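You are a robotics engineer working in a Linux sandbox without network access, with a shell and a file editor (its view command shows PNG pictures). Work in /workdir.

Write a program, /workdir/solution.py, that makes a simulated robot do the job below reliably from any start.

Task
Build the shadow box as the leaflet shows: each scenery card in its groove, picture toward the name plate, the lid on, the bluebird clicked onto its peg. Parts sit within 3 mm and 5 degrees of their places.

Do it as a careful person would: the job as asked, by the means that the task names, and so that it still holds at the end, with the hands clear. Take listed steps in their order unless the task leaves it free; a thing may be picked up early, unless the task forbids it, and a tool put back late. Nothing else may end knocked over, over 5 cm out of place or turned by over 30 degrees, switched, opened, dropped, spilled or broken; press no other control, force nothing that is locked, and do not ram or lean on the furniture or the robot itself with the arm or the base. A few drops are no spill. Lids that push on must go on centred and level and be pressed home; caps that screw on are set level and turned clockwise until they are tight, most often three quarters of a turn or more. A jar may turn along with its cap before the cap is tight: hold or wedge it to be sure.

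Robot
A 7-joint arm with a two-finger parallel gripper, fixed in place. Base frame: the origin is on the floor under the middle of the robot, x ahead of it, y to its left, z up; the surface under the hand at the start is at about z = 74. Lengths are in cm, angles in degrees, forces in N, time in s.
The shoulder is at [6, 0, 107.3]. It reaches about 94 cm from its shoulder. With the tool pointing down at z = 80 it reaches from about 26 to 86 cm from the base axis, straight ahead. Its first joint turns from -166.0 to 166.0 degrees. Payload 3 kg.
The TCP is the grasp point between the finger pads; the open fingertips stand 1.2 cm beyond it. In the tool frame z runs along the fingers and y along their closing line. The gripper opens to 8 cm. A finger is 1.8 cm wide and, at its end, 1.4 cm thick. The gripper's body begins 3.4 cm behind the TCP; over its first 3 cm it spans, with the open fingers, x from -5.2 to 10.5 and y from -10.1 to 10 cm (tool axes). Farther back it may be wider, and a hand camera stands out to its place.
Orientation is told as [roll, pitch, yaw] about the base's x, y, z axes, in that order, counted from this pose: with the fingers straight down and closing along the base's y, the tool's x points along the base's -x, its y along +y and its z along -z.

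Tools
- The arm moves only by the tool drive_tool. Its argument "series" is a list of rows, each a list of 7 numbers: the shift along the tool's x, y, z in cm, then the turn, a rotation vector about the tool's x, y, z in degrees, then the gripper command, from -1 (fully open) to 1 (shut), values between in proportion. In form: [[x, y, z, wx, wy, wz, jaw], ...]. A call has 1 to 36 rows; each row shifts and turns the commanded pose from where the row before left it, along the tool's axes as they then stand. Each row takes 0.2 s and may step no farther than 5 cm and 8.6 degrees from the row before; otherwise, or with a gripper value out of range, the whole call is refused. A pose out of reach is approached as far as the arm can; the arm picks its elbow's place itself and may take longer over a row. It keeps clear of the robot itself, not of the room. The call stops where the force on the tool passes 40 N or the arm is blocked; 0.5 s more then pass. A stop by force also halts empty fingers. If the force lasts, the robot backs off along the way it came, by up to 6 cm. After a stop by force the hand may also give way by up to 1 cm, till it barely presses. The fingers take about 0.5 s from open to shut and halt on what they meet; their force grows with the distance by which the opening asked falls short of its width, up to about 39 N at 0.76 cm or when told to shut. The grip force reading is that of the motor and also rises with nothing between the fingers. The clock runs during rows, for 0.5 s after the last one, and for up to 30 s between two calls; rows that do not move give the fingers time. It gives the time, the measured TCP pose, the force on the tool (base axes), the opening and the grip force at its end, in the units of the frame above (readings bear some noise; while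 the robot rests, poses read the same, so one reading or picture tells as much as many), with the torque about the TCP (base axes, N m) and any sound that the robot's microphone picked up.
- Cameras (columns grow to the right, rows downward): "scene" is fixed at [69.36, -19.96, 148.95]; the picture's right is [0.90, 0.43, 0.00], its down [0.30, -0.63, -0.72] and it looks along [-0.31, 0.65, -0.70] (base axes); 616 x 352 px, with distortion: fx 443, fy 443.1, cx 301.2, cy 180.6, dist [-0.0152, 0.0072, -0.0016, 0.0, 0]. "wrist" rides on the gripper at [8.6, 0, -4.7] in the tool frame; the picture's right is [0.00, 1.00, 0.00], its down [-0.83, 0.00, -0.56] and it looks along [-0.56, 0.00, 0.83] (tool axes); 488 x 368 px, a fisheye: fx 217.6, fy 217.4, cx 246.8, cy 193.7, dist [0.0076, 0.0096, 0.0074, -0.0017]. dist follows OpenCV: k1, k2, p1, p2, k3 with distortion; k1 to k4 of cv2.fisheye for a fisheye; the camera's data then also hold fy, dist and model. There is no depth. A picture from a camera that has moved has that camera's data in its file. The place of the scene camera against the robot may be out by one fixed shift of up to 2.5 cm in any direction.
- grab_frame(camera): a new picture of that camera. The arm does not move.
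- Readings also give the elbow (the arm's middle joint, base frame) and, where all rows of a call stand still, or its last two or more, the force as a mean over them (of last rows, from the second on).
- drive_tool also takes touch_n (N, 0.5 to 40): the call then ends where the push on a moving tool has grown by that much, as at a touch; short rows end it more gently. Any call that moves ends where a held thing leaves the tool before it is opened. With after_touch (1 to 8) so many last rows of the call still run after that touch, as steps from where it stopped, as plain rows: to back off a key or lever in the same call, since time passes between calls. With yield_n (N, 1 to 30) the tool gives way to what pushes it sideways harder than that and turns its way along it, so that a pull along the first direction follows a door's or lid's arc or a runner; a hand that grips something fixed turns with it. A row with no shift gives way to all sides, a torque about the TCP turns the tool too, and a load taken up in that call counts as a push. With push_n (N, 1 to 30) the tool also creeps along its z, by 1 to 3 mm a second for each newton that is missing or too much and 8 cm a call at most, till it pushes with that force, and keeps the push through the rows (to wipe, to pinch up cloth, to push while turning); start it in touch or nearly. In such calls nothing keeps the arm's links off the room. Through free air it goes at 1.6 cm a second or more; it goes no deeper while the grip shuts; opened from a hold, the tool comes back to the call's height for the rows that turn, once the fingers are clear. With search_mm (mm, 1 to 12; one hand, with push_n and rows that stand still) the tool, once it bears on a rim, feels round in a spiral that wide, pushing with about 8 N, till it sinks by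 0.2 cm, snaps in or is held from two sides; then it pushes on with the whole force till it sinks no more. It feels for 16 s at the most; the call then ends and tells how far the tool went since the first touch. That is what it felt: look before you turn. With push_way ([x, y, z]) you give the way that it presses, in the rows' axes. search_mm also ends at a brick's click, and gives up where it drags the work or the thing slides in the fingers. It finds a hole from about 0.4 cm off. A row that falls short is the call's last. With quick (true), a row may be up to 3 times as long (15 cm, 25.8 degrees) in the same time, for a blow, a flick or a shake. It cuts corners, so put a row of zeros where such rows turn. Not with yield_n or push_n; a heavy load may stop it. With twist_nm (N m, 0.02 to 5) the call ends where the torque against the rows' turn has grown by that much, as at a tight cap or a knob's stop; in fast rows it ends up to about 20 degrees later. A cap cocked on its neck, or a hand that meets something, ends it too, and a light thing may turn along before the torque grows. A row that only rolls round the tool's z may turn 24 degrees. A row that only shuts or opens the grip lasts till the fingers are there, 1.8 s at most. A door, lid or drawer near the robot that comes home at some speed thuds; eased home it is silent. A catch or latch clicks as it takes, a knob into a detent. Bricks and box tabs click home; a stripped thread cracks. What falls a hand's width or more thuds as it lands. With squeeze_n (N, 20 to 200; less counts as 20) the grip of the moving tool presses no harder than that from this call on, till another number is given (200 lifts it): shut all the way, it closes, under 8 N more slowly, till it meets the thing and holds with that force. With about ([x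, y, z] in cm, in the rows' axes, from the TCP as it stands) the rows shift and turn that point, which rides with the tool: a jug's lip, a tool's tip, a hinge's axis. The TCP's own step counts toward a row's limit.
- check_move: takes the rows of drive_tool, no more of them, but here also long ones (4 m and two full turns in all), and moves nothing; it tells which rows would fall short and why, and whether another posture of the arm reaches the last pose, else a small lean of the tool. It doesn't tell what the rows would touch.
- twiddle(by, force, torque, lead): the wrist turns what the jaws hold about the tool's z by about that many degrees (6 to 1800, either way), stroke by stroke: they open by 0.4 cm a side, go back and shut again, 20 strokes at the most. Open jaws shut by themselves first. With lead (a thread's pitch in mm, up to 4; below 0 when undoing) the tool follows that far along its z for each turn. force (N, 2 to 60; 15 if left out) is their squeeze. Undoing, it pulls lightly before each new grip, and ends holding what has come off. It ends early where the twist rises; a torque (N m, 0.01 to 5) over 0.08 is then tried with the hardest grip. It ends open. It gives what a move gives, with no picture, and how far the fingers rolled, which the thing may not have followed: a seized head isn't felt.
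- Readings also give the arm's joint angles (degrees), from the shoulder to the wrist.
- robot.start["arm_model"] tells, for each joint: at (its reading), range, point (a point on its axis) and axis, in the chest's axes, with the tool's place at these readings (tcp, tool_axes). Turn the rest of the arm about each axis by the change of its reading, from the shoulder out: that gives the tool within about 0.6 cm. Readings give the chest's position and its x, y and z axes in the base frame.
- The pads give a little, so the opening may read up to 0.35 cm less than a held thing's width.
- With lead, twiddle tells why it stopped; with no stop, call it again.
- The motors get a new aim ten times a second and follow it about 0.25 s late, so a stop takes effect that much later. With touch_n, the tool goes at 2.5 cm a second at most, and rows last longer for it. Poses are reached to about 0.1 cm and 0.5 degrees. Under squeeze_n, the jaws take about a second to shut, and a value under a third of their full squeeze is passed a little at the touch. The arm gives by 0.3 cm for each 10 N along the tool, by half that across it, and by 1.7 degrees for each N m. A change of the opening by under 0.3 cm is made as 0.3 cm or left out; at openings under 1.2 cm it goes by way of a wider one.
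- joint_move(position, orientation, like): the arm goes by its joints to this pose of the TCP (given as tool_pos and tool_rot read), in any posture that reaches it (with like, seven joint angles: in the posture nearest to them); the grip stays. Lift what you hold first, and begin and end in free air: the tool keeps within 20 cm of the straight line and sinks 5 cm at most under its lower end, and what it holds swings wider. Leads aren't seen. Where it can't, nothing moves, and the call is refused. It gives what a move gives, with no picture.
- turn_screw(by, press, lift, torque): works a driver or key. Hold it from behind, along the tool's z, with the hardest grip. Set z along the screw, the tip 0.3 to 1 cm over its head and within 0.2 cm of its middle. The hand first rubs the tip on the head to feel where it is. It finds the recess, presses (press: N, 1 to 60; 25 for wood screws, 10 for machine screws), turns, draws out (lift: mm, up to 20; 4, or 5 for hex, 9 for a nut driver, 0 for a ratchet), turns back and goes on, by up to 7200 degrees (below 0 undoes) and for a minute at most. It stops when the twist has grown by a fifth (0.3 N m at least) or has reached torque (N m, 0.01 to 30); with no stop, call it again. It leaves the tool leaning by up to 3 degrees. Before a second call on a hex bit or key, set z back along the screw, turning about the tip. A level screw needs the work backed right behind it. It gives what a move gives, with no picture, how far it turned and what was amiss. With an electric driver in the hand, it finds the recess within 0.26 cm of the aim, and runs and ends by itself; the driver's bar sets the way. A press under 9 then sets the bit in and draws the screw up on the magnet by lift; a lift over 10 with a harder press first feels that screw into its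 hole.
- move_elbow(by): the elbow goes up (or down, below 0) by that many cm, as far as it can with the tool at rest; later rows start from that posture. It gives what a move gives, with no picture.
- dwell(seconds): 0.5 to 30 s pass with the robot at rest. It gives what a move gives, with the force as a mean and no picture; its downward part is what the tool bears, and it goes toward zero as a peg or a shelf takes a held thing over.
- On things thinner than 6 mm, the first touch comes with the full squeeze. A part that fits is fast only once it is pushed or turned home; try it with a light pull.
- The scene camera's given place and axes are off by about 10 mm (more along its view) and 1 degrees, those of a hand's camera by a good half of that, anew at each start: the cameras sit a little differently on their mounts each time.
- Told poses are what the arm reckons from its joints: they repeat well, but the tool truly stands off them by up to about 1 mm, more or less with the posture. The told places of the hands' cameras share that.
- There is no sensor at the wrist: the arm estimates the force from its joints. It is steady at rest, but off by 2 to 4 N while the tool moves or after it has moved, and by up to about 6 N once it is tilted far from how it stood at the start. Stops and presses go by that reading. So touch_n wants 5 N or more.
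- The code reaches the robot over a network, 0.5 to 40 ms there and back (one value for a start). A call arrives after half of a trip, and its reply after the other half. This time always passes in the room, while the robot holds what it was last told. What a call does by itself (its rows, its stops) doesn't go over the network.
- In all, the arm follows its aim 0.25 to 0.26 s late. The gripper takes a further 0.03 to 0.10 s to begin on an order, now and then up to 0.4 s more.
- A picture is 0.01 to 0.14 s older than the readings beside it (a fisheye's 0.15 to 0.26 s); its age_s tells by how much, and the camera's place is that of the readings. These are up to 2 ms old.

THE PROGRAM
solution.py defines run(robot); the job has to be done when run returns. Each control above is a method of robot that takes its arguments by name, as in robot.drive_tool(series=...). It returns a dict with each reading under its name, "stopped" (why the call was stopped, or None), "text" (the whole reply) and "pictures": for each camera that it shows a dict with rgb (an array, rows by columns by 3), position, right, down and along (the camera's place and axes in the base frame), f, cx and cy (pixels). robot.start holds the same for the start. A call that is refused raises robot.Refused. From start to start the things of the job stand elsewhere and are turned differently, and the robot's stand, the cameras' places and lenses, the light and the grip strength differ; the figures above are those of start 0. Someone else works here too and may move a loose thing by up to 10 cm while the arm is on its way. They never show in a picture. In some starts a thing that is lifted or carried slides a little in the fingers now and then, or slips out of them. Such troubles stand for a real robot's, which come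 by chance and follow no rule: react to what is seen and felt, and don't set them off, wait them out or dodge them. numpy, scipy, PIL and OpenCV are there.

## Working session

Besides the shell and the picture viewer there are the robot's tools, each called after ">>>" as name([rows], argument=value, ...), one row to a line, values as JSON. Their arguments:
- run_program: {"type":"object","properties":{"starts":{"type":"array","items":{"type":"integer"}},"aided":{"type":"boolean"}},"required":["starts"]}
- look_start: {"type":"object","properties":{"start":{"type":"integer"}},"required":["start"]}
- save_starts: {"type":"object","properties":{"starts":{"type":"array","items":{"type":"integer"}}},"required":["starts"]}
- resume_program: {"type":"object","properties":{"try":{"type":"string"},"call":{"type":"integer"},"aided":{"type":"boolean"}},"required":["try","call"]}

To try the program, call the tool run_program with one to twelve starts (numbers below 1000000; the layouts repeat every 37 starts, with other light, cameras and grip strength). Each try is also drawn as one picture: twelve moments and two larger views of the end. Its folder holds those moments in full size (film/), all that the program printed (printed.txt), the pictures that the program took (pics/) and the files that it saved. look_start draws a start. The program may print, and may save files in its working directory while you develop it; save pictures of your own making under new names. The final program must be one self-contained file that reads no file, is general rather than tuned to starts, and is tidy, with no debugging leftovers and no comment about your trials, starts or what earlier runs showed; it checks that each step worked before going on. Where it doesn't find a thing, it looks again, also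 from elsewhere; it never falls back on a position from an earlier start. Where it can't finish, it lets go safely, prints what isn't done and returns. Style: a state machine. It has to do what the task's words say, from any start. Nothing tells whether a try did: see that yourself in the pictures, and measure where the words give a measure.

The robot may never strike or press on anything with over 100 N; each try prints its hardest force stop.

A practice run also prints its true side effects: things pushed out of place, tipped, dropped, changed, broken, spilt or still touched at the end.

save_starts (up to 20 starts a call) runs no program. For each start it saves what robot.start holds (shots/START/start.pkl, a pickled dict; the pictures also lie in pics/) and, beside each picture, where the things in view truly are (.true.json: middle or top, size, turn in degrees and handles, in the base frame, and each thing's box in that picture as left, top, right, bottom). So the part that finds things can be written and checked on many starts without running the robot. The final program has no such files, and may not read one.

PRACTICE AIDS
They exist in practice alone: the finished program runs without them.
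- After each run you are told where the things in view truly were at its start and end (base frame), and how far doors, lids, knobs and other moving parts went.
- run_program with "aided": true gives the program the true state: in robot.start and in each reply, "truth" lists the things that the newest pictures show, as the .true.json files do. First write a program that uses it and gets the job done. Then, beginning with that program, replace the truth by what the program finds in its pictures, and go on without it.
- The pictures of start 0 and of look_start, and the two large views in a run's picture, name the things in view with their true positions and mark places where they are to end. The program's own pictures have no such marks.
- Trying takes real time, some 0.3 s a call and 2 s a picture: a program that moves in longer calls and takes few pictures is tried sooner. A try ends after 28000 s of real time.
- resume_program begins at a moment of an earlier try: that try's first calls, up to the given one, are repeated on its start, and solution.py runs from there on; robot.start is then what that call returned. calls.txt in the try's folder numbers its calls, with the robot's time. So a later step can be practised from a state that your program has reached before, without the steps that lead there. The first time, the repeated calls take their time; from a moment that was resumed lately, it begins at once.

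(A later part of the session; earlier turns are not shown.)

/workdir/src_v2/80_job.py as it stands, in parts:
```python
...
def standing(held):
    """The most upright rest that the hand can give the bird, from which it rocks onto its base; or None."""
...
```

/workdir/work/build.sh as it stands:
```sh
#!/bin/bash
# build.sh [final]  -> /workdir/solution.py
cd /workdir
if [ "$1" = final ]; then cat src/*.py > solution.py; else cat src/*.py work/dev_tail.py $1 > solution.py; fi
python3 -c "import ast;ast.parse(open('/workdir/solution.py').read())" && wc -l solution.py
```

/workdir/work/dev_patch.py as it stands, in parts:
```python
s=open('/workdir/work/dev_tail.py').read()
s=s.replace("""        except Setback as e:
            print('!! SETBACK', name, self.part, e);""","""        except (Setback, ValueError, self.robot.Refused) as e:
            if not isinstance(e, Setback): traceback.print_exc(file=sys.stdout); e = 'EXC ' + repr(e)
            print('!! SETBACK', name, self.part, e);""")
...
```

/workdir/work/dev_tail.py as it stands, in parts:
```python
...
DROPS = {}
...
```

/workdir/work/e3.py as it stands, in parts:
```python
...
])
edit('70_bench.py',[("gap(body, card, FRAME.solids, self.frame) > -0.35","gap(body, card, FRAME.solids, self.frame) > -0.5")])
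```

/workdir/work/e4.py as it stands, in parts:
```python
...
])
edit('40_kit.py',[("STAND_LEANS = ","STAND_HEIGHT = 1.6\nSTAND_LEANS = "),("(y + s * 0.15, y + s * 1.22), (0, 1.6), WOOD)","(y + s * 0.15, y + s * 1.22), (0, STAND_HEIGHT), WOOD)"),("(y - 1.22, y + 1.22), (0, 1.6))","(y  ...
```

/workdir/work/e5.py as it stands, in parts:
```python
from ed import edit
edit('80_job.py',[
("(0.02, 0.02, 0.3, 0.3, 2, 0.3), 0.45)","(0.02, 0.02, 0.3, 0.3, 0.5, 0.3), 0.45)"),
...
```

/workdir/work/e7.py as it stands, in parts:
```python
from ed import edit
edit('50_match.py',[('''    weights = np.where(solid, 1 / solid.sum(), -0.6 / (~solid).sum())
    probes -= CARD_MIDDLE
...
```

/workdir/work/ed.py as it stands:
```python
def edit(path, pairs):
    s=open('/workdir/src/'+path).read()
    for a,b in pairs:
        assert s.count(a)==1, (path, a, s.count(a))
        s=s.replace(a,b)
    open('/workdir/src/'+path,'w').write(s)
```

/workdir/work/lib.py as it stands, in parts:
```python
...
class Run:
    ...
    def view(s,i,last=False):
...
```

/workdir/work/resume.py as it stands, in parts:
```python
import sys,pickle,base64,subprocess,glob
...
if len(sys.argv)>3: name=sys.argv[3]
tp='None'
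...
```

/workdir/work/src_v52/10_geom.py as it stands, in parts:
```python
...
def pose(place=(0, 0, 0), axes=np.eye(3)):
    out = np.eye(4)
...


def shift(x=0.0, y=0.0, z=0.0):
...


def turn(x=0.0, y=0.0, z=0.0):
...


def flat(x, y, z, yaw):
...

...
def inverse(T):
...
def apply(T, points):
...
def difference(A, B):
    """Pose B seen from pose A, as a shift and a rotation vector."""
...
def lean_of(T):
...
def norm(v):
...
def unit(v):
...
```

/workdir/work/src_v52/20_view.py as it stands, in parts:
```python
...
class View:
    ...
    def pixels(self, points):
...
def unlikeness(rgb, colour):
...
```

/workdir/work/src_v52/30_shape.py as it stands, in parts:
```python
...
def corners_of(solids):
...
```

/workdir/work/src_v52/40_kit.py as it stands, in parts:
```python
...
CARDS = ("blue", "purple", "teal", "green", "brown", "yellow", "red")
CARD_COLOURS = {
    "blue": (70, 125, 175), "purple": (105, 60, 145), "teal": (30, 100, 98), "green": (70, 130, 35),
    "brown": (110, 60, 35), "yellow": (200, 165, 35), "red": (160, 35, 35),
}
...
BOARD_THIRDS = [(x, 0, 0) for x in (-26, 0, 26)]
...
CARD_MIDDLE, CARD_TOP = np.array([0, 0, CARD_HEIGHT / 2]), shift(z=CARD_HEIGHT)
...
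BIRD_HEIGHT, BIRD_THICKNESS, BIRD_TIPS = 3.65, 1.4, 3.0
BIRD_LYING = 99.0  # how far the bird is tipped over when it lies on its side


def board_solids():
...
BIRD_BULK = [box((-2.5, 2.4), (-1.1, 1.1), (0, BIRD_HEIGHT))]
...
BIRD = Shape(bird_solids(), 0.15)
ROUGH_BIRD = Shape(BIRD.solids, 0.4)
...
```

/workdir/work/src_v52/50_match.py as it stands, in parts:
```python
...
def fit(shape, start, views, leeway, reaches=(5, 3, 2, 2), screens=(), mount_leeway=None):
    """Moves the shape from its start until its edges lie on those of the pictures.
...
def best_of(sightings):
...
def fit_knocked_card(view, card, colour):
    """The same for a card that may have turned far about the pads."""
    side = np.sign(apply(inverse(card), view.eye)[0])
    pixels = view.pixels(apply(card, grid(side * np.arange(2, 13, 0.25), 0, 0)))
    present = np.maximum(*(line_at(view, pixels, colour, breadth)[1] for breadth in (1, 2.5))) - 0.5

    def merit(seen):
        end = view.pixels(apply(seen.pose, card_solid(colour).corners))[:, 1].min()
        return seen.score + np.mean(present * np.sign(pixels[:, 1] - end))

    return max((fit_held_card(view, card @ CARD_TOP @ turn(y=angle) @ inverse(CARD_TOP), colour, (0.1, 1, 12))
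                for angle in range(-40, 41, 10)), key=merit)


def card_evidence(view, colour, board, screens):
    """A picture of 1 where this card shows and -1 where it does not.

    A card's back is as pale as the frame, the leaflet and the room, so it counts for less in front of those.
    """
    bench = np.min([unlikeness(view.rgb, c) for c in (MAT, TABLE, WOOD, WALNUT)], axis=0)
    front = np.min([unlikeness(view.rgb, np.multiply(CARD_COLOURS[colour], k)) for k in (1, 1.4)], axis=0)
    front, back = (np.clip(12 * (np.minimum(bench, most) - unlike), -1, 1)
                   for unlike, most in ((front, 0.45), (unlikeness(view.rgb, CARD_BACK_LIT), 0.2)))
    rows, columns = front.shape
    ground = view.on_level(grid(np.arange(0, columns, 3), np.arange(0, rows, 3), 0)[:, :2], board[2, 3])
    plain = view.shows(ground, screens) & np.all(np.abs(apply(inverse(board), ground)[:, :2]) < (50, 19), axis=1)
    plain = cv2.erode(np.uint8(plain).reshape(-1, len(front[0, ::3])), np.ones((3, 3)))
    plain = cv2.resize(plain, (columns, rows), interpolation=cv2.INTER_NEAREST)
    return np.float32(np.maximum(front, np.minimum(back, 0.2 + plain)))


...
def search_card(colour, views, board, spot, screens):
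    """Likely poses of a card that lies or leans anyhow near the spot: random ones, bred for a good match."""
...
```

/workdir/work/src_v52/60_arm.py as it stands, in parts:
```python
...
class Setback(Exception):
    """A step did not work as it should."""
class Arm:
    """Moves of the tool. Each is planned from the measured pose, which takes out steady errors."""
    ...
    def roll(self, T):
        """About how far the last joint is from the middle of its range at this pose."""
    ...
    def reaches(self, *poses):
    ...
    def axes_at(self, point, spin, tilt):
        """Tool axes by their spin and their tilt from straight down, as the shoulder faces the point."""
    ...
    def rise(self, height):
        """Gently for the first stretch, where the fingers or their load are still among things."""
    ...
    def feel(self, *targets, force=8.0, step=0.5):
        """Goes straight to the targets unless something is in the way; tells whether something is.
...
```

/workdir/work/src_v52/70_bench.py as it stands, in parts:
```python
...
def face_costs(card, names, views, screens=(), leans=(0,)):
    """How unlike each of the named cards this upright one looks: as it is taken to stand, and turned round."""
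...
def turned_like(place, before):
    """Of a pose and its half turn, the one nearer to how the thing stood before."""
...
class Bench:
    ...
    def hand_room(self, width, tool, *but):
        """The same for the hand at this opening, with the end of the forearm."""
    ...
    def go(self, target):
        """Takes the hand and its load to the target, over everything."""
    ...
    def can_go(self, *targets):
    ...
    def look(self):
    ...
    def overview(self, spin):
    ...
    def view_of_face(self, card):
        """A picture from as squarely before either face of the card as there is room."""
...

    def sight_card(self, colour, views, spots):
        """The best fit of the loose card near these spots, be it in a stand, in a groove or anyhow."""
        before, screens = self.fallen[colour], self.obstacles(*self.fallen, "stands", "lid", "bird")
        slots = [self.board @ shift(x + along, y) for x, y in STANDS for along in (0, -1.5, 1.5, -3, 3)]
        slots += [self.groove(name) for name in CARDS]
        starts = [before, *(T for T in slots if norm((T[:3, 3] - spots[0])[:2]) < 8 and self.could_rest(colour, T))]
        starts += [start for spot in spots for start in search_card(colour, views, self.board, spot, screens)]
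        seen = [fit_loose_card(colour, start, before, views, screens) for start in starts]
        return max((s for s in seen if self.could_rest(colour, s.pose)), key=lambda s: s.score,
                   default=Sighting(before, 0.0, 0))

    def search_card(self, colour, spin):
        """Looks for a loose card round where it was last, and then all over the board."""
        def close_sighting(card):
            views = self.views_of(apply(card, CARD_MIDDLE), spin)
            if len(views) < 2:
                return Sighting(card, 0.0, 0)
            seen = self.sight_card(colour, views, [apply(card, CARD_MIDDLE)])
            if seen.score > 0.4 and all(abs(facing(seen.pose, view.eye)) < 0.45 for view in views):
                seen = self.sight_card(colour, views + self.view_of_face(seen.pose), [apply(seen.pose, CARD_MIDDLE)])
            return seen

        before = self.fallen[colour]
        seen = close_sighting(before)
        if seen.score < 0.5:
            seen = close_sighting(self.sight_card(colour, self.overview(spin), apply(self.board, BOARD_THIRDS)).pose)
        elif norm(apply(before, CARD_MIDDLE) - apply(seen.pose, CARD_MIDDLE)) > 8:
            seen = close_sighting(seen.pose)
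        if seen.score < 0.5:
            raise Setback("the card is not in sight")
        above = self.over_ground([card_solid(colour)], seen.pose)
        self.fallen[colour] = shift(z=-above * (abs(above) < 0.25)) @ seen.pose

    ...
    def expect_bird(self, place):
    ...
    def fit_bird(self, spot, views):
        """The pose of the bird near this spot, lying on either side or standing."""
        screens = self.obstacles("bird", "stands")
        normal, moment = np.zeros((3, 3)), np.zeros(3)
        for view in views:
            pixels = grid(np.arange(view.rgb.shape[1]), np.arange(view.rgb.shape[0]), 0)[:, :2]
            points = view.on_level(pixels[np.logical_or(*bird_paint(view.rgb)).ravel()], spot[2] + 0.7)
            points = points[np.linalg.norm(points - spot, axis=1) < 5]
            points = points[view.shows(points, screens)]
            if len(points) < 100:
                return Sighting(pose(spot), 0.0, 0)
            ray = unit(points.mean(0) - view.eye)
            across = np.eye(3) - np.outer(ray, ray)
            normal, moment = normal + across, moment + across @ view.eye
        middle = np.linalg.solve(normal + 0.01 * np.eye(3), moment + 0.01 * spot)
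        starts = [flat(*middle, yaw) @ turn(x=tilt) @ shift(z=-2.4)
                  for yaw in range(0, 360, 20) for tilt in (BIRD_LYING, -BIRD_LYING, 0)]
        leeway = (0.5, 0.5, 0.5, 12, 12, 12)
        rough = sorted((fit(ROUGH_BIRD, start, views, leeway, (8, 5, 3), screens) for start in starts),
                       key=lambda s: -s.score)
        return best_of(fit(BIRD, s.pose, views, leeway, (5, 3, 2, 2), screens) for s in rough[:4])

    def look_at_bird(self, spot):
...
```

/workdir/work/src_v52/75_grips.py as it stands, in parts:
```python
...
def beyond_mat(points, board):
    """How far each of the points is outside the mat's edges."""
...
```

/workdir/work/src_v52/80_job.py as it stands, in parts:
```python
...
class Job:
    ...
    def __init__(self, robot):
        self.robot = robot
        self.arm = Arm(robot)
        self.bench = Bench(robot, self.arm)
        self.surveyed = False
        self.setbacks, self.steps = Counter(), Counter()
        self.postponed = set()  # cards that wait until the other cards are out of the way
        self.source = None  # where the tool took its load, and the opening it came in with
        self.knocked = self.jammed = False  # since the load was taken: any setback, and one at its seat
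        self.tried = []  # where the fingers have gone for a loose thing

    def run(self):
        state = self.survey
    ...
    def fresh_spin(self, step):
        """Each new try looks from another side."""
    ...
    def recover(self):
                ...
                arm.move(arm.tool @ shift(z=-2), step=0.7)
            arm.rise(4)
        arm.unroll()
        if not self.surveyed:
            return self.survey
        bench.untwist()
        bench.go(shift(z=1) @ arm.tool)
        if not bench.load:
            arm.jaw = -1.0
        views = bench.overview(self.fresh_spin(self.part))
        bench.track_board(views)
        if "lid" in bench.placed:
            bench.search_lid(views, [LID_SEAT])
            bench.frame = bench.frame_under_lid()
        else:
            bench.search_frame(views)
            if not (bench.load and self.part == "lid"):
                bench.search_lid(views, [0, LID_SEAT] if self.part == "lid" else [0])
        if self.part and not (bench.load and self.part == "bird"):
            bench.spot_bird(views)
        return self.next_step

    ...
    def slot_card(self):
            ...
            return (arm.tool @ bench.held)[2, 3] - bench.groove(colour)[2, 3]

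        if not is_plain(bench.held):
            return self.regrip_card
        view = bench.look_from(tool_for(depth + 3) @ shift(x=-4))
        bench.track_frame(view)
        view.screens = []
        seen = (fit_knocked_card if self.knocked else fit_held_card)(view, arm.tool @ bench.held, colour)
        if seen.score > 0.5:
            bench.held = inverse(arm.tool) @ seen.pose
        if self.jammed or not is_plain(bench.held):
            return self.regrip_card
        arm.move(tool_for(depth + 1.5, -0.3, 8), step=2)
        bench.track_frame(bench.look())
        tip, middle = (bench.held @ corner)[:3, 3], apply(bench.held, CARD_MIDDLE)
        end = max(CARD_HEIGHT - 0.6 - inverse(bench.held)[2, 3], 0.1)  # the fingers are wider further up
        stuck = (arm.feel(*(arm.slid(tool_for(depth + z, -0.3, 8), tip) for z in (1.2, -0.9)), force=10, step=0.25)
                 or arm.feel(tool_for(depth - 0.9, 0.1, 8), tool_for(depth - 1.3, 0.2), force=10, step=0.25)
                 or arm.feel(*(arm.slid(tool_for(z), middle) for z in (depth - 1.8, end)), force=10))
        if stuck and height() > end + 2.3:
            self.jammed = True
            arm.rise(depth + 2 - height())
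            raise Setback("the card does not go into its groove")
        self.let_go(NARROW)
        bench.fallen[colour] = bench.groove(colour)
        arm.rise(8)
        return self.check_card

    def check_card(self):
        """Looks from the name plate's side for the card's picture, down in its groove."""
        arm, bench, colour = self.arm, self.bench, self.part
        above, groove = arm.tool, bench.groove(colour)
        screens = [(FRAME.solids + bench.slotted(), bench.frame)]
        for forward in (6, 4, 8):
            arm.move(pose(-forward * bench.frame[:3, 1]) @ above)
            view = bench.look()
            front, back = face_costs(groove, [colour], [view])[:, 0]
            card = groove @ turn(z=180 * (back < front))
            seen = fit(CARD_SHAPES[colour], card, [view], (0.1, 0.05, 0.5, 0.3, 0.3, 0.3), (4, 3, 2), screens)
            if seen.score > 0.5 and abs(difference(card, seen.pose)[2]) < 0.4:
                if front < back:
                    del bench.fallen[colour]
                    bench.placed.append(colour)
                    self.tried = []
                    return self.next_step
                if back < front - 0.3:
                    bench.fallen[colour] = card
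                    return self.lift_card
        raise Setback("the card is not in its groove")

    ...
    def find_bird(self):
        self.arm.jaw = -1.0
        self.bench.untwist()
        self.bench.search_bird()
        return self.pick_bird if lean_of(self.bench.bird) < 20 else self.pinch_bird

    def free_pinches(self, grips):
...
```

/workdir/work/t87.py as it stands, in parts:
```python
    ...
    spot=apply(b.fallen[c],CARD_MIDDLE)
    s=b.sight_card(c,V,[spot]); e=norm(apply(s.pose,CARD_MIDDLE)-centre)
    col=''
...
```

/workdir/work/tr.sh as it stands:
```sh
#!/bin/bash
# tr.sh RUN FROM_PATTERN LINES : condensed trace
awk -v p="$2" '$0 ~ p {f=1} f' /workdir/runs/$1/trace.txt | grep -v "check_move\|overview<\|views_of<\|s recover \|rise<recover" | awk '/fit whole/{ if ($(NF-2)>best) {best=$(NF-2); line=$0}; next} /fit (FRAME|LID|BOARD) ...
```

```bash
cd /workdir/work; cat > e1.py <<'E'
from ed import edit
edit('50_match.py',[
("""        return seen.score + np.mean(present * np.sign(pixels[:, 1] - end))""","""        return 0.3 * seen.score + np.mean(present * np.sign(pixels[:, 1] - end))"""),
("for angle in range(-40, 41, 10)), key=merit)","for angle in range(-40, 41, 5)), key=merit)"),
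("""    front = np.min([unlikeness(view.rgb, np.multiply(CARD_COLOURS[colour], k)) for k in (1, 1.4)], axis=0)
""","""    front = np.min([unlikeness(view.rgb, np.multiply(CARD_COLOURS[colour], light) + sheen)
                    for light, sheen in ((1, 0), (1.4, 0), (1.4, 45))], axis=0)
"""),
])
edit('70_bench.py',[
('''    def sight_card(self, colour, views, spots):
        """The best fit of the loose card near these spots, be it in a stand, in a groove or anyhow."""
''','''    def sight_card(self, colour, views, guess, spots=None):
        """The best fit of the loose card near the guess or the spots, be it in a stand, in a groove or anyhow."""
        spots = [apply(guess, CARD_MIDDLE)] if spots is None else spots
'''),
("starts = [before, *(T for T in slots","starts = [guess, *(T for T in slots"),
("""            seen = self.sight_card(colour, views, [apply(card, CARD_MIDDLE)])
""","""            seen = self.sight_card(colour, views, card)
"""),
("views + self.view_of_face(seen.pose), [apply(seen.pose, CARD_MIDDLE)])","views + self.view_of_face(seen.pose), seen.pose)"),
("""        if seen.score < 0.5:
            seen = close_sighting(self.sight_card(colour, self.overview(spin), apply(self.board, BOARD_THIRDS)).pose)
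        elif norm(apply(before, CARD_MIDDLE) - apply(seen.pose, CARD_MIDDLE)) > 8:
            seen = close_sighting(seen.pose)
""","""        if seen.score > 0.5 and norm(apply(before, CARD_MIDDLE) - apply(seen.pose, CARD_MIDDLE)) > 8:
            seen = close_sighting(seen.pose)
        if seen.score < 0.65:
            far = self.sight_card(colour, self.overview(spin), seen.pose, apply(self.board, BOARD_THIRDS))
            seen = best_of([seen, close_sighting(far.pose)])
"""),
('"""The pose of the bird near this spot, lying on either side or standing."""','"""The pose of the bird near this spot: standing, lying on either side or, failing that, on its edge."""'),
("""        starts = [flat(*middle, yaw) @ turn(x=tilt) @ shift(z=-2.4)
                  for yaw in range(0, 360, 20) for tilt in (BIRD_LYING, -BIRD_LYING, 0)]
        leeway = (0.5, 0.5, 0.5, 12, 12, 12)
        rough = sorted((fit(ROUGH_BIRD, start, views, leeway, (8, 5, 3), screens) for start in starts),
                       key=lambda s: -s.score)
        return best_of(fit(BIRD, s.pose, views, leeway, (5, 3, 2, 2), screens) for s in rough[:4])
""","""        leeway, seen = (0.5, 0.5, 0.5, 12, 12, 12), []
        for rests in ([turn(x=tilt) for tilt in (BIRD_LYING, -BIRD_LYING, 0)], [turn(y=tip) for tip in BIRD_ON_EDGE]):
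            starts = [flat(*middle, yaw) @ rest @ shift(z=-2.4) for yaw in range(0, 360, 20) for rest in rests]
            rough = sorted((fit(ROUGH_BIRD, start, views, leeway, (8, 5, 3), screens) for start in starts),
                           key=lambda s: -s.score)
            seen += [fit(BIRD, s.pose, views, leeway, (5, 3, 2, 2), screens) for s in rough[:4]]
            if best_of(seen).score > 0.7:
                break
        return best_of(seen)
"""),
])
edit('40_kit.py',[("""BIRD_LYING = 99.0  # how far the bird is tipped over when it lies on its side
""","""BIRD_LYING = 99.0  # how far the bird is tipped over when it lies on its side
BIRD_ON_EDGE = (-65, 67, 186)  # and when it rests on its tail, its beak or its back
""")])
edit('80_job.py',[
("""        if seen.score > 0.5:
            bench.held = inverse(arm.tool) @ seen.pose
        if self.jammed""","""        if seen.score > 0.33:
            bench.held = inverse(arm.tool) @ seen.pose
        if self.jammed"""),
("""        return self.pick_bird if lean_of(self.bench.bird) < 20 else self.pinch_bird
""",'''        if lean_of(self.bench.bird) < 20:
            return self.pick_bird
        return self.tip_bird if abs(self.bench.bird[2, 1]) < 0.4 else self.pinch_bird

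    def tip_bird(self):
        """Nudges the bird, which has come to rest on its edge, over onto its side."""
        arm, bench = self.arm, self.bench
        corners = apply(bench.bird, corners_of(BIRD.solids))
        level = corners[:, 2].min() + 2.4
        point, choices = np.array([*corners[corners[:, 2] > level].mean(0)[:2], level]), []
        for side, spin, lean in product((1, -1), range(-180, 91, 30), (0, 25, -25)):
            way = side * unit(bench.bird[:3, 1] * (1, 1, 0))
            tool = pose(point, arm.axes_at(point, spin, (0, 0, 0))) @ turn(y=lean) @ shift(z=-1.2)
            path, landing = [pose(far * way) @ tool for far in (-3.3, 0.9)], pose(2.5 * way) @ bench.bird
            room = min(bench.hand_room(0, shift(z=z) @ T, "bird") for T in path for z in (0, 6))
            if room > 0.5 and arm.reaches(*path):
                merit = (min(room, 2) + min(bench.room(BIRD_BULK, landing, "bird"), 6) - abs(lean) / 25
                         - abs(arm.roll(tool)) / 150 - max(beyond_mat(landing[None, :3, 3], bench.board)[0], -4))
                choices.append((merit, path, landing))
        choices.sort(key=lambda choice: -choice[0])
        _, path, landing = next((choice for choice in choices if bench.can_go(*choice[1])), (0, None, None))
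        if path is None:
            raise Setback("the bird is out of reach")
        arm.jaw = 1.0
        bench.go(shift(z=4) @ path[0])
        if arm.feel(*path, step=0.3):
            raise Setback("the fingers met something")
        arm.rise(4)
        bench.expect_bird(landing)
        return self.find_bird
'''),
])
E
python3 e1.py; sed -i 's/s=b.sight_card(c,V,\[spot\])/s=b.sight_card(c,V,b.fallen[c])/' t87.py; (python3 t87.py 0 > o0.txt &  python3 t87.py 1 > o1.txt; wait); sort -n o0.txt o1.txt > new.txt; grep -c OK new.txt; diff <(cut -d' ' -f1-5 old.txt) <(cut -d' ' -f1-5 new.txt) | grep '>'; grep 052 new.txt; grep "^==" ../runs/052_start2065/trace.txt | sed -n 30,33p; sed -n '/    def expect_bird/,+2p' ../src/70_bench.py
```

```text
39
> 10 034_start5 11 blue OK
> 19 045_start2 5 blue OK
> 44 052_start2064 23 green OK
> 45 052_start2064 25 green OK
> 46 052_start2064 27 green OK
44 052_start2064 23 green OK  0.1 0.8 off 8 lean 78 [149. 217. 104.]
45 052_start2064 25 green OK  0.1 0.82 off 8 lean 78 [159. 232. 108.]
46 052_start2064 27 green OK  0.1 0.86 off 8 lean 78 [149. 217. 105.]
47 052_start2064 40 green BAD 43.3 0.56 off 43 lean 23 
48 052_start2064 45 green BAD 43.3 0.55 off 43 lean 25 
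49 052_start2064 50 green BAD 43.3 0.54 off 43 lean 27 
== [29] peg_bird bird @232
== [30] recover bird @233
== [31] find_bird bird @243
== [32] recover bird @268
    def expect_bird(self, place):
        self.bird, self.leads = place, [apply(place, (0, 0, 2))]
```

```bash
cd /workdir; python3 work/resume.py 052_start2065 31
```

```text
2528 solution.py
try 052_start2065 call 243 find_bird
```

>>> resume_program(try="052_start2065", call=243, aided=true)

```text
start 2065: the program ran to its end; ended at 572 s after 81 calls; force stops 0; side effects: none; picture: runs/053_start2065/film.png
truly, at the start (base frame, cm): shadow box frame middle [45.3, 41.6, 80.7], turned -45.0 degrees; blue scenery card middle [28.0, 73.0, 79.9], turned -45.0 degrees; purple scenery card middle [29.4, 51.8, 79.9], turned -45.0 degrees; teal scenery card middle [18.1, 63.1, 79.9], turned -45.0 degrees; green scenery card middle [39.3, 61.7, 79.9], turned -45.0 degrees; brown scenery card middle [24.3, 46.7, 79.9], turned -45.0 degrees; yellow scenery card middle [23.1, 68.1, 79.9], turned -45.0 degrees; red scenery card middle [34.2, 56.6, 79.9], turned -45.0 degrees; shadow box lid middle [59.2, 28.1, 77.1], turned 130.0 degrees; wooden bluebird middle [44.0, 18.4, 75.4], turned 129.0 degrees; shadow box project board middle [44.9, 41.1, 75.2], turned -45.0 degrees
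truly, at the end (base frame, cm): shadow box frame middle [45.3, 41.6, 80.7], turned -46.0 degrees; blue scenery card middle [51.0, 47.3, 81.5], turned -46.0 degrees; purple scenery card middle [49.3, 45.6, 81.5], turned -46.0 degrees; teal scenery card middle [47.5, 43.9, 81.5], turned -46.0 degrees; green scenery card middle [45.9, 42.3, 81.5], turned -46.0 degrees; brown scenery card middle [44.1, 40.6, 81.5], turned -46.0 degrees; yellow scenery card middle [42.4, 39.0, 81.5], turned -46.0 degrees; red scenery card middle [40.7, 37.3, 81.5], turned -46.0 degrees; shadow box lid middle [46.0, 42.2, 88.0], turned 134.0 degrees; wooden bluebird middle [46.0, 42.2, 91.1], turned -46.0 degrees; shadow box project board middle [44.9, 41.1, 75.2], turned -45.0 degrees; shadow box leaflet middle [71.2, 56.9, 87.3], turned -39.0 degrees
The shadow box is built.
SETBACKS [] heard [('seek<peg_bird', 'snap')]
cpu 12 s, calls 324, views 17
```

```bash
cd /workdir; work/tr.sh 053_start2065 "== .0." 200 | awk '/fit BIRD|fit ROUGH|fit bird/{ if ($(NF-2)>best) {best=$(NF-2); line=$0}; next} {if (line!="") print line; line=""; best=0; print}' | grep "^==\|tip_bird\|fit BIRD" | head -32 | cut -c1-170; python3 work/resume.py 052_start2064 23
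```

```text
== [0] find_bird bird @243
  fit BIRD v[0, 1] fit_bird<look_at_bird<search_bird at [54.95 29.1  75.82] yaw -104.28 lean 63.52 moved [ 0.    0.   -0.03  0.66 -1.81  0.81] score 0.82 n 592
== [1] tip_bird bird @248
#250 429s tip_bird 14r  p[52.54, 31.2, 82.34] r[0.3, -24.9, 121.5] F[0.4, 0.0, -0.9] w0.0 q7 -130.8  
#251 435s feel<tip_bird 28r {t: 8.0} p[56.53, 30.04, 78.42] r[0.1, -25.3, 121.6] F[-0.5, 0.4, 0.5] w0.0 q7 -134.6  
#252 437s rise<tip_bird 6r  p[56.52, 30.08, 82.45] r[0.0, -25.3, 122.0] F[-0.9, 0.4, -1.0] w0.0 q7 -132.1  
== [2] find_bird bird @252
  fit BIRD v[2, 3] fit_bird<look_at_bird<search_bird at [56.88 28.76 76.16] yaw -45.78 lean 98.47 moved [ 0.   -0.03 -0.01 -0.73 -0.17  0.27] score 0.89 n 616
== [3] pinch_bird bird @257
  fit BIRD v[4] pinch_bird at [56.86 28.76 76.24] yaw -45.68 lean 99.29 moved [-0.01 -0.08 -0.02 -0.81 -0.03 -0.47] score 0.84 n 311
== [4] set_down_bird bird @266
  fit BIRD v[5] refit_load<set_down_bird at [57.23 28.43 80.02] yaw -43.12 lean 90.27 moved [ 0.4   0.05  0.06  7.97 -3.66 10.95] score 0.66 n 300
== [5] find_bird bird @273
  fit BIRD v[6, 7] fit_bird<look_at_bird<search_bird at [70.81 18.06 76.17] yaw -167.68 lean 97.59 moved [ 0.01  0.02  0.01  0.74 -0.02 -0.03] score 0.89 n 622
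== [6] pinch_bird bird @278
  fit BIRD v[8] pinch_bird at [70.78 18.08 76.23] yaw -167.22 lean 99.34 moved [ 0.03 -0.05 -0.03 -1.74 -0.38 -0.6 ] score 0.91 n 279
== [7] set_down_bird bird @287
  fit BIRD v[9] refit_load<set_down_bird at [70.78 18.03 80.25] yaw -166.03 lean 99.33 moved [ 0.02 -0.06 -0.01 -1.72 -1.49 -1.06] score 0.78 n 237
== [8] find_bird bird @294
  fit BIRD v[10, 11] fit_bird<look_at_bird<search_bird at [61.95 13.54 74.86] yaw 15.41 lean 0.64 moved [-0.   -0.    0.   -0.06 -0.14 -0.08] score 0.80 n 590
== [9] pick_bird bird @299
  fit BIRD v[12] pick_bird at [61.9  13.55 74.92] yaw 15.28 lean 0.02 moved [-0.04  0.03  0.06 -0.01  0.01 -0.15] score 0.84 n 163
== [10] peg_bird bird @307
  fit BIRD v[13] refit_load<correct<peg_bird at [46.16 42.29 96.35] yaw -45.87 lean 0.41 moved [-0.    0.01  0.08 -0.09  0.5   0.02] score 0.57 n 94
  fit BIRD v[14] refit_load<correct<peg_bird at [45.95 42.16 91.76] yaw -46.37 lean 0.17 moved [ 0.    0.    0.    0.03  0.05 -0.02] score 0.59 n 94
== [11] press_bird bird @315
== [12] check_bird bird @318
  fit BIRD v[15, 16] check_bird at [46.06 42.18 89.32] yaw -46.65 lean 0.52 moved [ 0.03 -0.05  0.03 -0.49  0.17 -0.94] score 0.78 n 331
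2528 solution.py
try 052_start2064 call 168 find_card
```

>>> resume_program(try="052_start2064", call=168, aided=true)

```text
start 2064: the program ran to its end; ended at 938 s after 312 calls; force stops 0; side effects: none; picture: runs/054_start2064/film.png
truly, at the start (base frame, cm): shadow box frame middle [52.6, 44.1, 80.7], turned 143.0 degrees; blue scenery card middle [38.8, 76.7, 79.9], turned -44.0 degrees; purple scenery card middle [40.4, 55.5, 79.9], turned -44.0 degrees; teal scenery card middle [29.0, 66.7, 79.9], turned -44.0 degrees; green scenery card middle [50.2, 65.5, 79.9], turned -44.0 degrees; brown scenery card middle [35.4, 50.4, 79.9], turned -44.0 degrees; yellow scenery card middle [33.9, 71.7, 79.9], turned -44.0 degrees; red scenery card middle [45.2, 60.4, 79.9], turned -44.0 degrees; shadow box lid middle [72.5, 31.8, 77.1], turned -44.0 degrees; wooden bluebird middle [68.1, 11.2, 75.5], turned -41.0 degrees
truly, at the end (base frame, cm): shadow box frame middle [52.5, 44.1, 80.7], turned 143.0 degrees; blue scenery card middle [47.8, 37.7, 81.5], turned 143.0 degrees; purple scenery card middle [49.2, 39.6, 81.5], turned 143.0 degrees; teal scenery card middle [50.6, 41.4, 81.5], turned 143.0 degrees; green scenery card middle [51.9, 43.5, 81.5], turned 143.0 degrees; brown scenery card middle [53.5, 45.3, 81.5], turned 143.0 degrees; yellow scenery card middle [55.0, 47.2, 81.5], turned 143.0 degrees; red scenery card middle [56.4, 49.1, 81.5], turned 143.0 degrees; shadow box lid middle [52.0, 43.5, 88.0], turned -37.0 degrees; wooden bluebird middle [52.0, 43.5, 91.1], turned 143.0 degrees; shadow box project board middle [56.1, 45.1, 75.2], turned -44.0 degrees; shadow box leaflet middle [66.0, 75.4, 87.3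], turned -46.0 degrees
The shadow box is built.
SETBACKS [('check_card', 'green', 'a pose is out of reach'), ('recover', 'green', 'the hand does not get clear'), ('find_card', 'green', 'the card is not in sight'), ('find_card', 'green', 'the card is not in sight')] heard [('seek<peg_bird', 'snap')]
cpu 110 s, calls 480, views 78
```

```bash
cd /workdir; work/tr.sh 054_start2064 "== .0." 90 | grep -v "fit held\|grip<" | cut -c1-165
```

```text
== [0] find_card green @168
  fit whole green v[0, 1, 2] close_sighting at [63.44 19.49 75.15] yaw -42.96 lean 77.69 moved [ 0.02  0.12 -0.23  5.44 -1.26  1.06] score 0.79 n 978
== [1] lift_card green @177
== [2] pinch_card green @177
#179 359s pinch_card 36r  p[69.28, 19.34, 92.62] r[2.1, -0.4, -151.9] F[-3.5, 1.0, 1.1] w1.68 q7 -182.8  
#180 362s pinch_card 9r  p[70.57, 18.46, 80.44] r[-0.2, -0.2, -132.9] F[-0.4, 0.7, 0.5] w1.68 q7 -201.3  
#181 363s pinch_card 5r  p[70.68, 18.36, 78.43] r[0.1, 0.1, -132.9] F[-0.6, 0.5, 1.6] w1.68 q7 -200.8  
#182 367s feel<pinch_card 16r {t: 6} p[70.61, 18.39, 76.19] r[0.1, 0.1, -132.9] F[-0.6, 0.7, 1.3] w1.68 q7 -200.3  
#184 372s rise<pinch_card 6r  p[70.6, 18.39, 80.23] r[0.1, 0.1, -132.9] F[-0.5, 1.1, -1.0] w0.92 q7 -200.7  
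== [3] lay_card green @184
#187 392s lay_card 36r  p[44.77, 43.64, 93.26] r[-0.1, -12.3, 53.0] F[-1.0, -0.2, 0.1] w0.92 q7 -4.3  
  fit FRAME v[3] fit_frame<track_frame<lay_card at [51.96 43.42 74.94] yaw 142.78 lean 0.00 moved [-0.    0.01  0.    0.    0.   -0.04] score 0.69 n 687
#189 394s lay_card 6r  p[44.58, 43.58, 89.66] r[-0.5, -11.9, 52.6] F[-1.0, 0.5, 1.7] w0.92 q7 -3.4  
#190 395s feel<lay_card 6r {t: 8.0} p[44.53, 43.59, 88.23] r[-0.5, -11.9, 52.6] F[-1.0, 0.9, 1.5] w0.92 q7 -3.1  
#192 399s lay_card 7r  p[44.12, 43.09, 91.18] r[-0.5, -11.9, 52.6] F[-0.3, 1.0, -1.1] w1.72 q7 -3.5  
== [4] find_card green @192
  fit whole green v[4, 5, 6] close_sighting at [51.75 43.21 86.71] yaw 142.57 lean 89.85 moved [0.04 0.02 0.19 0.15 0.21 0.06] score 0.83 n 928
== [5] lift_card green @201
#205 420s lift_card 28r  p[43.04, 31.98, 89.4] r[-54.5, 0.1, 142.6] F[0.6, -0.9, 2.9] w2.36 q7 7.7  
#206 422s lift_card 5r  p[44.47, 33.58, 88.14] r[-54.8, -0.3, 142.6] F[0.1, 0.5, 2.8] w2.36 q7 3.5  
#207 424s feel<lift_card 8r {t: 6} p[45.17, 34.55, 87.2] r[-55.2, 0.1, 142.5] F[-1.5, 1.0, 1.7] w2.36 q7 3.3  
#208 426s feel<lift_card 5r {t: 6} p[45.64, 35.29, 87.16] r[-54.7, 0.1, 142.5] F[-0.1, -0.8, 2.6] w2.36 q7 2.9  
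#210 432s lift_card 18r  p[46.91, 36.94, 93.21] r[-54.2, 0.5, 142.6] F[-0.5, 0.3, -0.2] w0.14 q7 -0.3  
#213 438s rise<lift_card 6r  p[46.94, 36.98, 96.2] r[-54.2, 0.5, 142.6] F[-0.1, 1.0, -0.8] w0.11 q7 -0.9  
== [6] slot_card green @213
#214 440s slot_card 11r  p[48.79, 45.79, 99.99] r[-0.1, -0.3, 142.8] F[-1.0, -0.4, -0.9] w0.11 q7 -63.2  
  fit FRAME v[7] fit_frame<track_frame<slot_card at [51.97 43.43 74.92] yaw 142.89 lean 0.01 moved [-0.   -0.   -0.01 -0.01  0.    0.04] score 0.72 n 1276
   HELD [-0.06  0.05 -0.    0.03  0.    0.01] 0.74
#216 442s slot_card 4r  p[51.07, 44.15, 99.23] r[-0.1, 8.0, 142.8] F[-2.7, -0.7, 0.6] w0.11 q7 -60.4  
  fit FRAME v[8] fit_frame<track_frame<slot_card at [51.96 43.41 74.93] yaw 142.91 lean 0.01 moved [-0.   -0.    0.   -0.01  0.    0.02] score 0.81 n 1020
#218 445s feel<slot_card 11r {t: 10} p[50.95, 44.18, 96.78] r[-0.1, 8.0, 142.8] F[-0.6, 1.3, 1.5] w0.11 q7 -58.6  
#219 447s feel<slot_card 10r {t: 10} p[51.83, 43.57, 95.68] r[0.1, 0.4, 142.8] F[-0.7, 0.0, 1.3] w0.11 q7 -61.1  
#220 452s feel<slot_card 19r {t: 10} p[51.88, 43.54, 86.83] r[0.1, 0.2, 142.9] F[-2.8, -0.6, 3.0] w0.11 q7 -60.0  
#222 456s rise<slot_card 8r  p[51.87, 43.51, 94.75] r[0.1, 0.2, 142.9] F[-1.3, 0.2, -0.2] w1.21 q7 -61.2  
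== [7] check_card green @222
#223 456s check_card 4r  p[52.82, 44.76, 94.75] r[0.1, 0.1, 142.9] F[-3.1, 0.2, -0.6] w1.21 q7 -61.8  
!! SETBACK check_card green a pose is out of reach
green: a pose is out of reach
== [8] recover green @223
#226 461s rise<untwist<recover 9r  p[53.04, 44.6, 100.85] r[0.1, 0.2, 142.9] F[-0.9, 1.0, -0.1] w1.21 q7 -65.3  
!! SETBACK recover green the hand does not get clear
green: the hand does not get clear
== [9] recover green @226
#229 465s rise<untwist<recover 7r  p[53.33, 44.37, 106.25] r[-0.3, -0.1, 141.9] F[-2.0, 0.7, -0.6] w1.21 q7 -68.1  
#230 469s swing_to<untwist<recover 0r {'position': [50.433941040188934, 39.315452032668496, 110.84911903696819], 'orientation': [0, 0, 109.62265343310759], 'like': [
  fit BOARD v[9, 10, 11] fitted<track_board<recover at [56.05 45.05 74.84] yaw -44.48 lean 0.05 moved [-0.01  0.03 -0.   -0.04  0.03  0.02] score 0.95 n 1376
== [10] find_card green @237
  fit whole green v[15, 16, 17] search_card at [70.6  61.48 72.43] yaw -38.10 lean 59.72 moved [-0.22  0.16 -2.22  2.7   3.55 -0.74] score 0.57 n 968
!! SETBACK find_card green the card is not in sight
green: the card is not in sight
== [11] recover green @261
  fit BOARD v[21, 22, 23] fitted<track_board<recover at [56.03 45.07 74.83] yaw -44.46 lean 0.02 moved [-0.03  0.   -0.02  0.    0.02  0.02] score 0.93 n 1472
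== [12] find_card green @270
  fit whole green v[27, 28, 29] search_card at [47.7  75.15 74.57] yaw 139.15 lean 120.07 moved [-0.37 -0.55  1.21 -0.85 12.23  5.26] score 0.54 n 1071
#296 595s look_from_any<view_of_face<close_sighting 10r  p[32.45, 56.47, 95.79] r[-33.0, -28.3, 64.8] F[0.1, 0.2, 1.0] w8.0 q7 64.8  
  fit whole green v[30, 31, 32, 33] close_sighting at [47.51 60.13 76.18] yaw 132.61 lean 13.27 moved [-0.03 -0.14  0.02 -0.96  0.32 -0.29] score 0.43 n 758
!! SETBACK find_card green the card is not in sight
green: the card is not in sight
== [13] recover green @297
  fit BOARD v[34, 35, 36] fitted<track_board<recover at [55.96 45.08 74.85] yaw -44.45 lean 0.03 moved [-0.06 -0.04  0.02 -0.01 -0.03  0.  ] score 0.92 n 1273
== [14] find_card green @306
  fit whole green v[37, 38, 39] close_sighting at [51.81 43.51 76.34] yaw 142.76 lean 0.38 moved [-0.02 -0.01  0.   -0.06  0.17  0.01] score 0.72 n 396
#317 637s look_from_any<view_of_face<close_sighting 21r  p[50.94, 29.25, 96.2] r[32.8, -28.6, 35.0] F[-2.0, 2.1, 1.6] w8.0 q7 -72.4  
  fit whole green v[37, 38, 39, 40] close_sighting at [51.76 43.48 76.46] yaw 142.75 lean 0.17 moved [-0.    0.    0.    0.01  0.03 -0.  ] score 0.73 n 475
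#319 646s find_card 17r  p[51.96, 43.3, 93.82] r[0.1, -0.2, 143.0] F[-1.4, -1.5, 1.0] w8.0 q7 -98.6  
== [15] check_card green @319
#320 647s check_card 4r  p[55.6, 48.13, 93.85] r[0.1, -0.2, 142.9] F[-1.5, -0.4, 0.6] w8.0 q7 -97.4  
  fit green v[41] check_card at [51.94 43.43 76.66] yaw 142.96 lean 0.18 moved [ 0.02 -0.02  0.15  0.17  0.04 -0.07] score 0.83 n 139
== [16] pick_card brown @321
#323 650s pick_card 11r  p[30.84, 45.77, 92.06] r[-0.2, 0.0, 135.9] F[0.1, 0.8, 0.5] w8.0 q7 -72.5  
#325 651s pick_card 4r  p[33.76, 48.8, 91.13] r[0.0, 0.0, 135.5] F[-1.6, 0.3, 0.4] w8.0 q7 -73.1  
  fit brown v[42, 43] pick_card at [35.27 50.55 74.87] yaw -43.52 lean 2.78 moved [-0.09 -0.09  0.02  1.22 -0.    0.94] score 0.27 n 443
  fit brown v[42, 43] pick_card at [35.27 50.55 74.87] yaw -43.49 lean 2.81 moved [-0.1  -0.09  0.03 -0.81 -0.    0.97] score 0.27 n 443
  fit brown v[42, 43] pick_card at [35.49 50.57 74.88] yaw -44.66 lean 3.36 moved [ 0.04  0.08  0.03  3.36 -0.01 -0.2 ] score 0.80 n 424
  fit brown v[42, 43] pick_card at [35.49 50.58 74.88] yaw -44.65 lean 3.37 moved [ 0.04  0.08  0.03  1.37 -0.01 -0.2 ] score 0.80 n 424
  fit brown v[42, 43] pick_card at [35.49 50.58 74.88] yaw -44.65 lean 3.40 moved [ 0.04  0.09  0.03 -0.6  -0.01 -0.2 ] score 0.80 n 424
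#327 653s take<pick_card 6r  p[35.46, 50.46, 87.22] r[-0.1, 0.0, 135.5] F[-1.6, -0.8, 0.8] w2.38 q7 -72.9  
#328 655s feel<take<pick_card 7r {t: 8.0} p[35.45, 50.61, 84.15] r[-0.1, 0.0, 135.5] F[-0.9, 0.6, 1.4] w2.38 q7 -72.1  
#332 663s pick_card 7r  p[35.43, 50.58, 86.36] r[0.0, 0.0, 135.3] F[-0.1, 1.5, -0.1] w0.2 q7 -72.2  
```

```bash
cd /workdir/work; cat > e1.py <<'E'
from ed import edit
edit('80_job.py',[
("""        self.tried = []  # where the fingers have gone for a loose thing
""","""        self.tried = []  # where the fingers have gone for a loose thing
        self.unchecked = False  # whether a card has been let go in its groove and not yet been looked at
"""),
("""        bench.fallen[colour] = bench.groove(colour)
        arm.rise(8)""","""        bench.fallen[colour], self.unchecked = bench.groove(colour), True
        arm.rise(8)"""),
("""            view = bench.look()
            front, back = face_costs(groove,""","""            view, self.unchecked = bench.look(), False
            front, back = face_costs(groove,"""),
("""        arm.jaw = -1.0
        bench.search_card(colour, self.fresh_spin(colour))
        card, groove = bench.fallen[colour], bench.groove(colour)
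        miss = difference(groove, turned_like(card, groove))
        if norm(miss[:3]) < 0.4 and norm(miss[3:]) < 4:
""","""        arm.jaw = -1.0
        if not self.unchecked:
            bench.search_card(colour, self.fresh_spin(colour))
        card, groove = bench.fallen[colour], bench.groove(colour)
        miss = difference(groove, turned_like(card, groove))
        if self.unchecked or norm(miss[:3]) < 0.4 and norm(miss[3:]) < 4:
"""),
])
E
python3 e1.py; cat > x_bird.py <<'E'
_follow1 = Arm.follow
PEG = []
def _follow2(self, poses):
    f = sys._getframe(1); names = []
    while f: names.append(f.f_code.co_name); f = f.f_back
    if 'peg_bird' in names and 'go' in names and len(poses) > 4 and PEG: DROPS['bird'] = [PEG.pop(0)]
    return _follow1(self, poses)
Arm.follow = _follow2
_run1 = run
def run(robot):
    rng = np.random.default_rng(int(abs(sum(robot.start['tool_pos']) * 1000)))
    for c in rng.choice(CARDS[1:], 1, replace=False): DROPS[str(c)] = [float(rng.uniform(0.25, 0.9))]
    PEG.extend(float(rng.uniform(0.25, 0.85)) for _ in range(2))
    print(DROPS, PEG); _run1(robot)
E
./build.sh /workdir/work/x_bird.py; grep -n "unchecked\|'job'" resume.py dev_tail.py t35.py | cut -c1-220
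```

```text
2542 solution.py
dev_tail.py:68:    job = LOG.get('job'); f = sys._getframe(1); names = []
dev_tail.py:88:        LOG['job'] = job; job.run()
dev_tail.py:91:    LOG.pop('job', None); sys.stdout = real; open('trace.txt', 'w').write(buf.getvalue()); print(buf.getvalue().strip().split('\n')[-1][:300])
t35.py:5:    vars(job).update({'tried':[],'jammed':False,**snap['job']},arm=arm,bench=bench); vars(arm).update(snap['arm'],reading=[c[2] for c in r.C[:n] if 'joint angles' in c[2]][-1]); vars(bench).update(snap['bench'],
```

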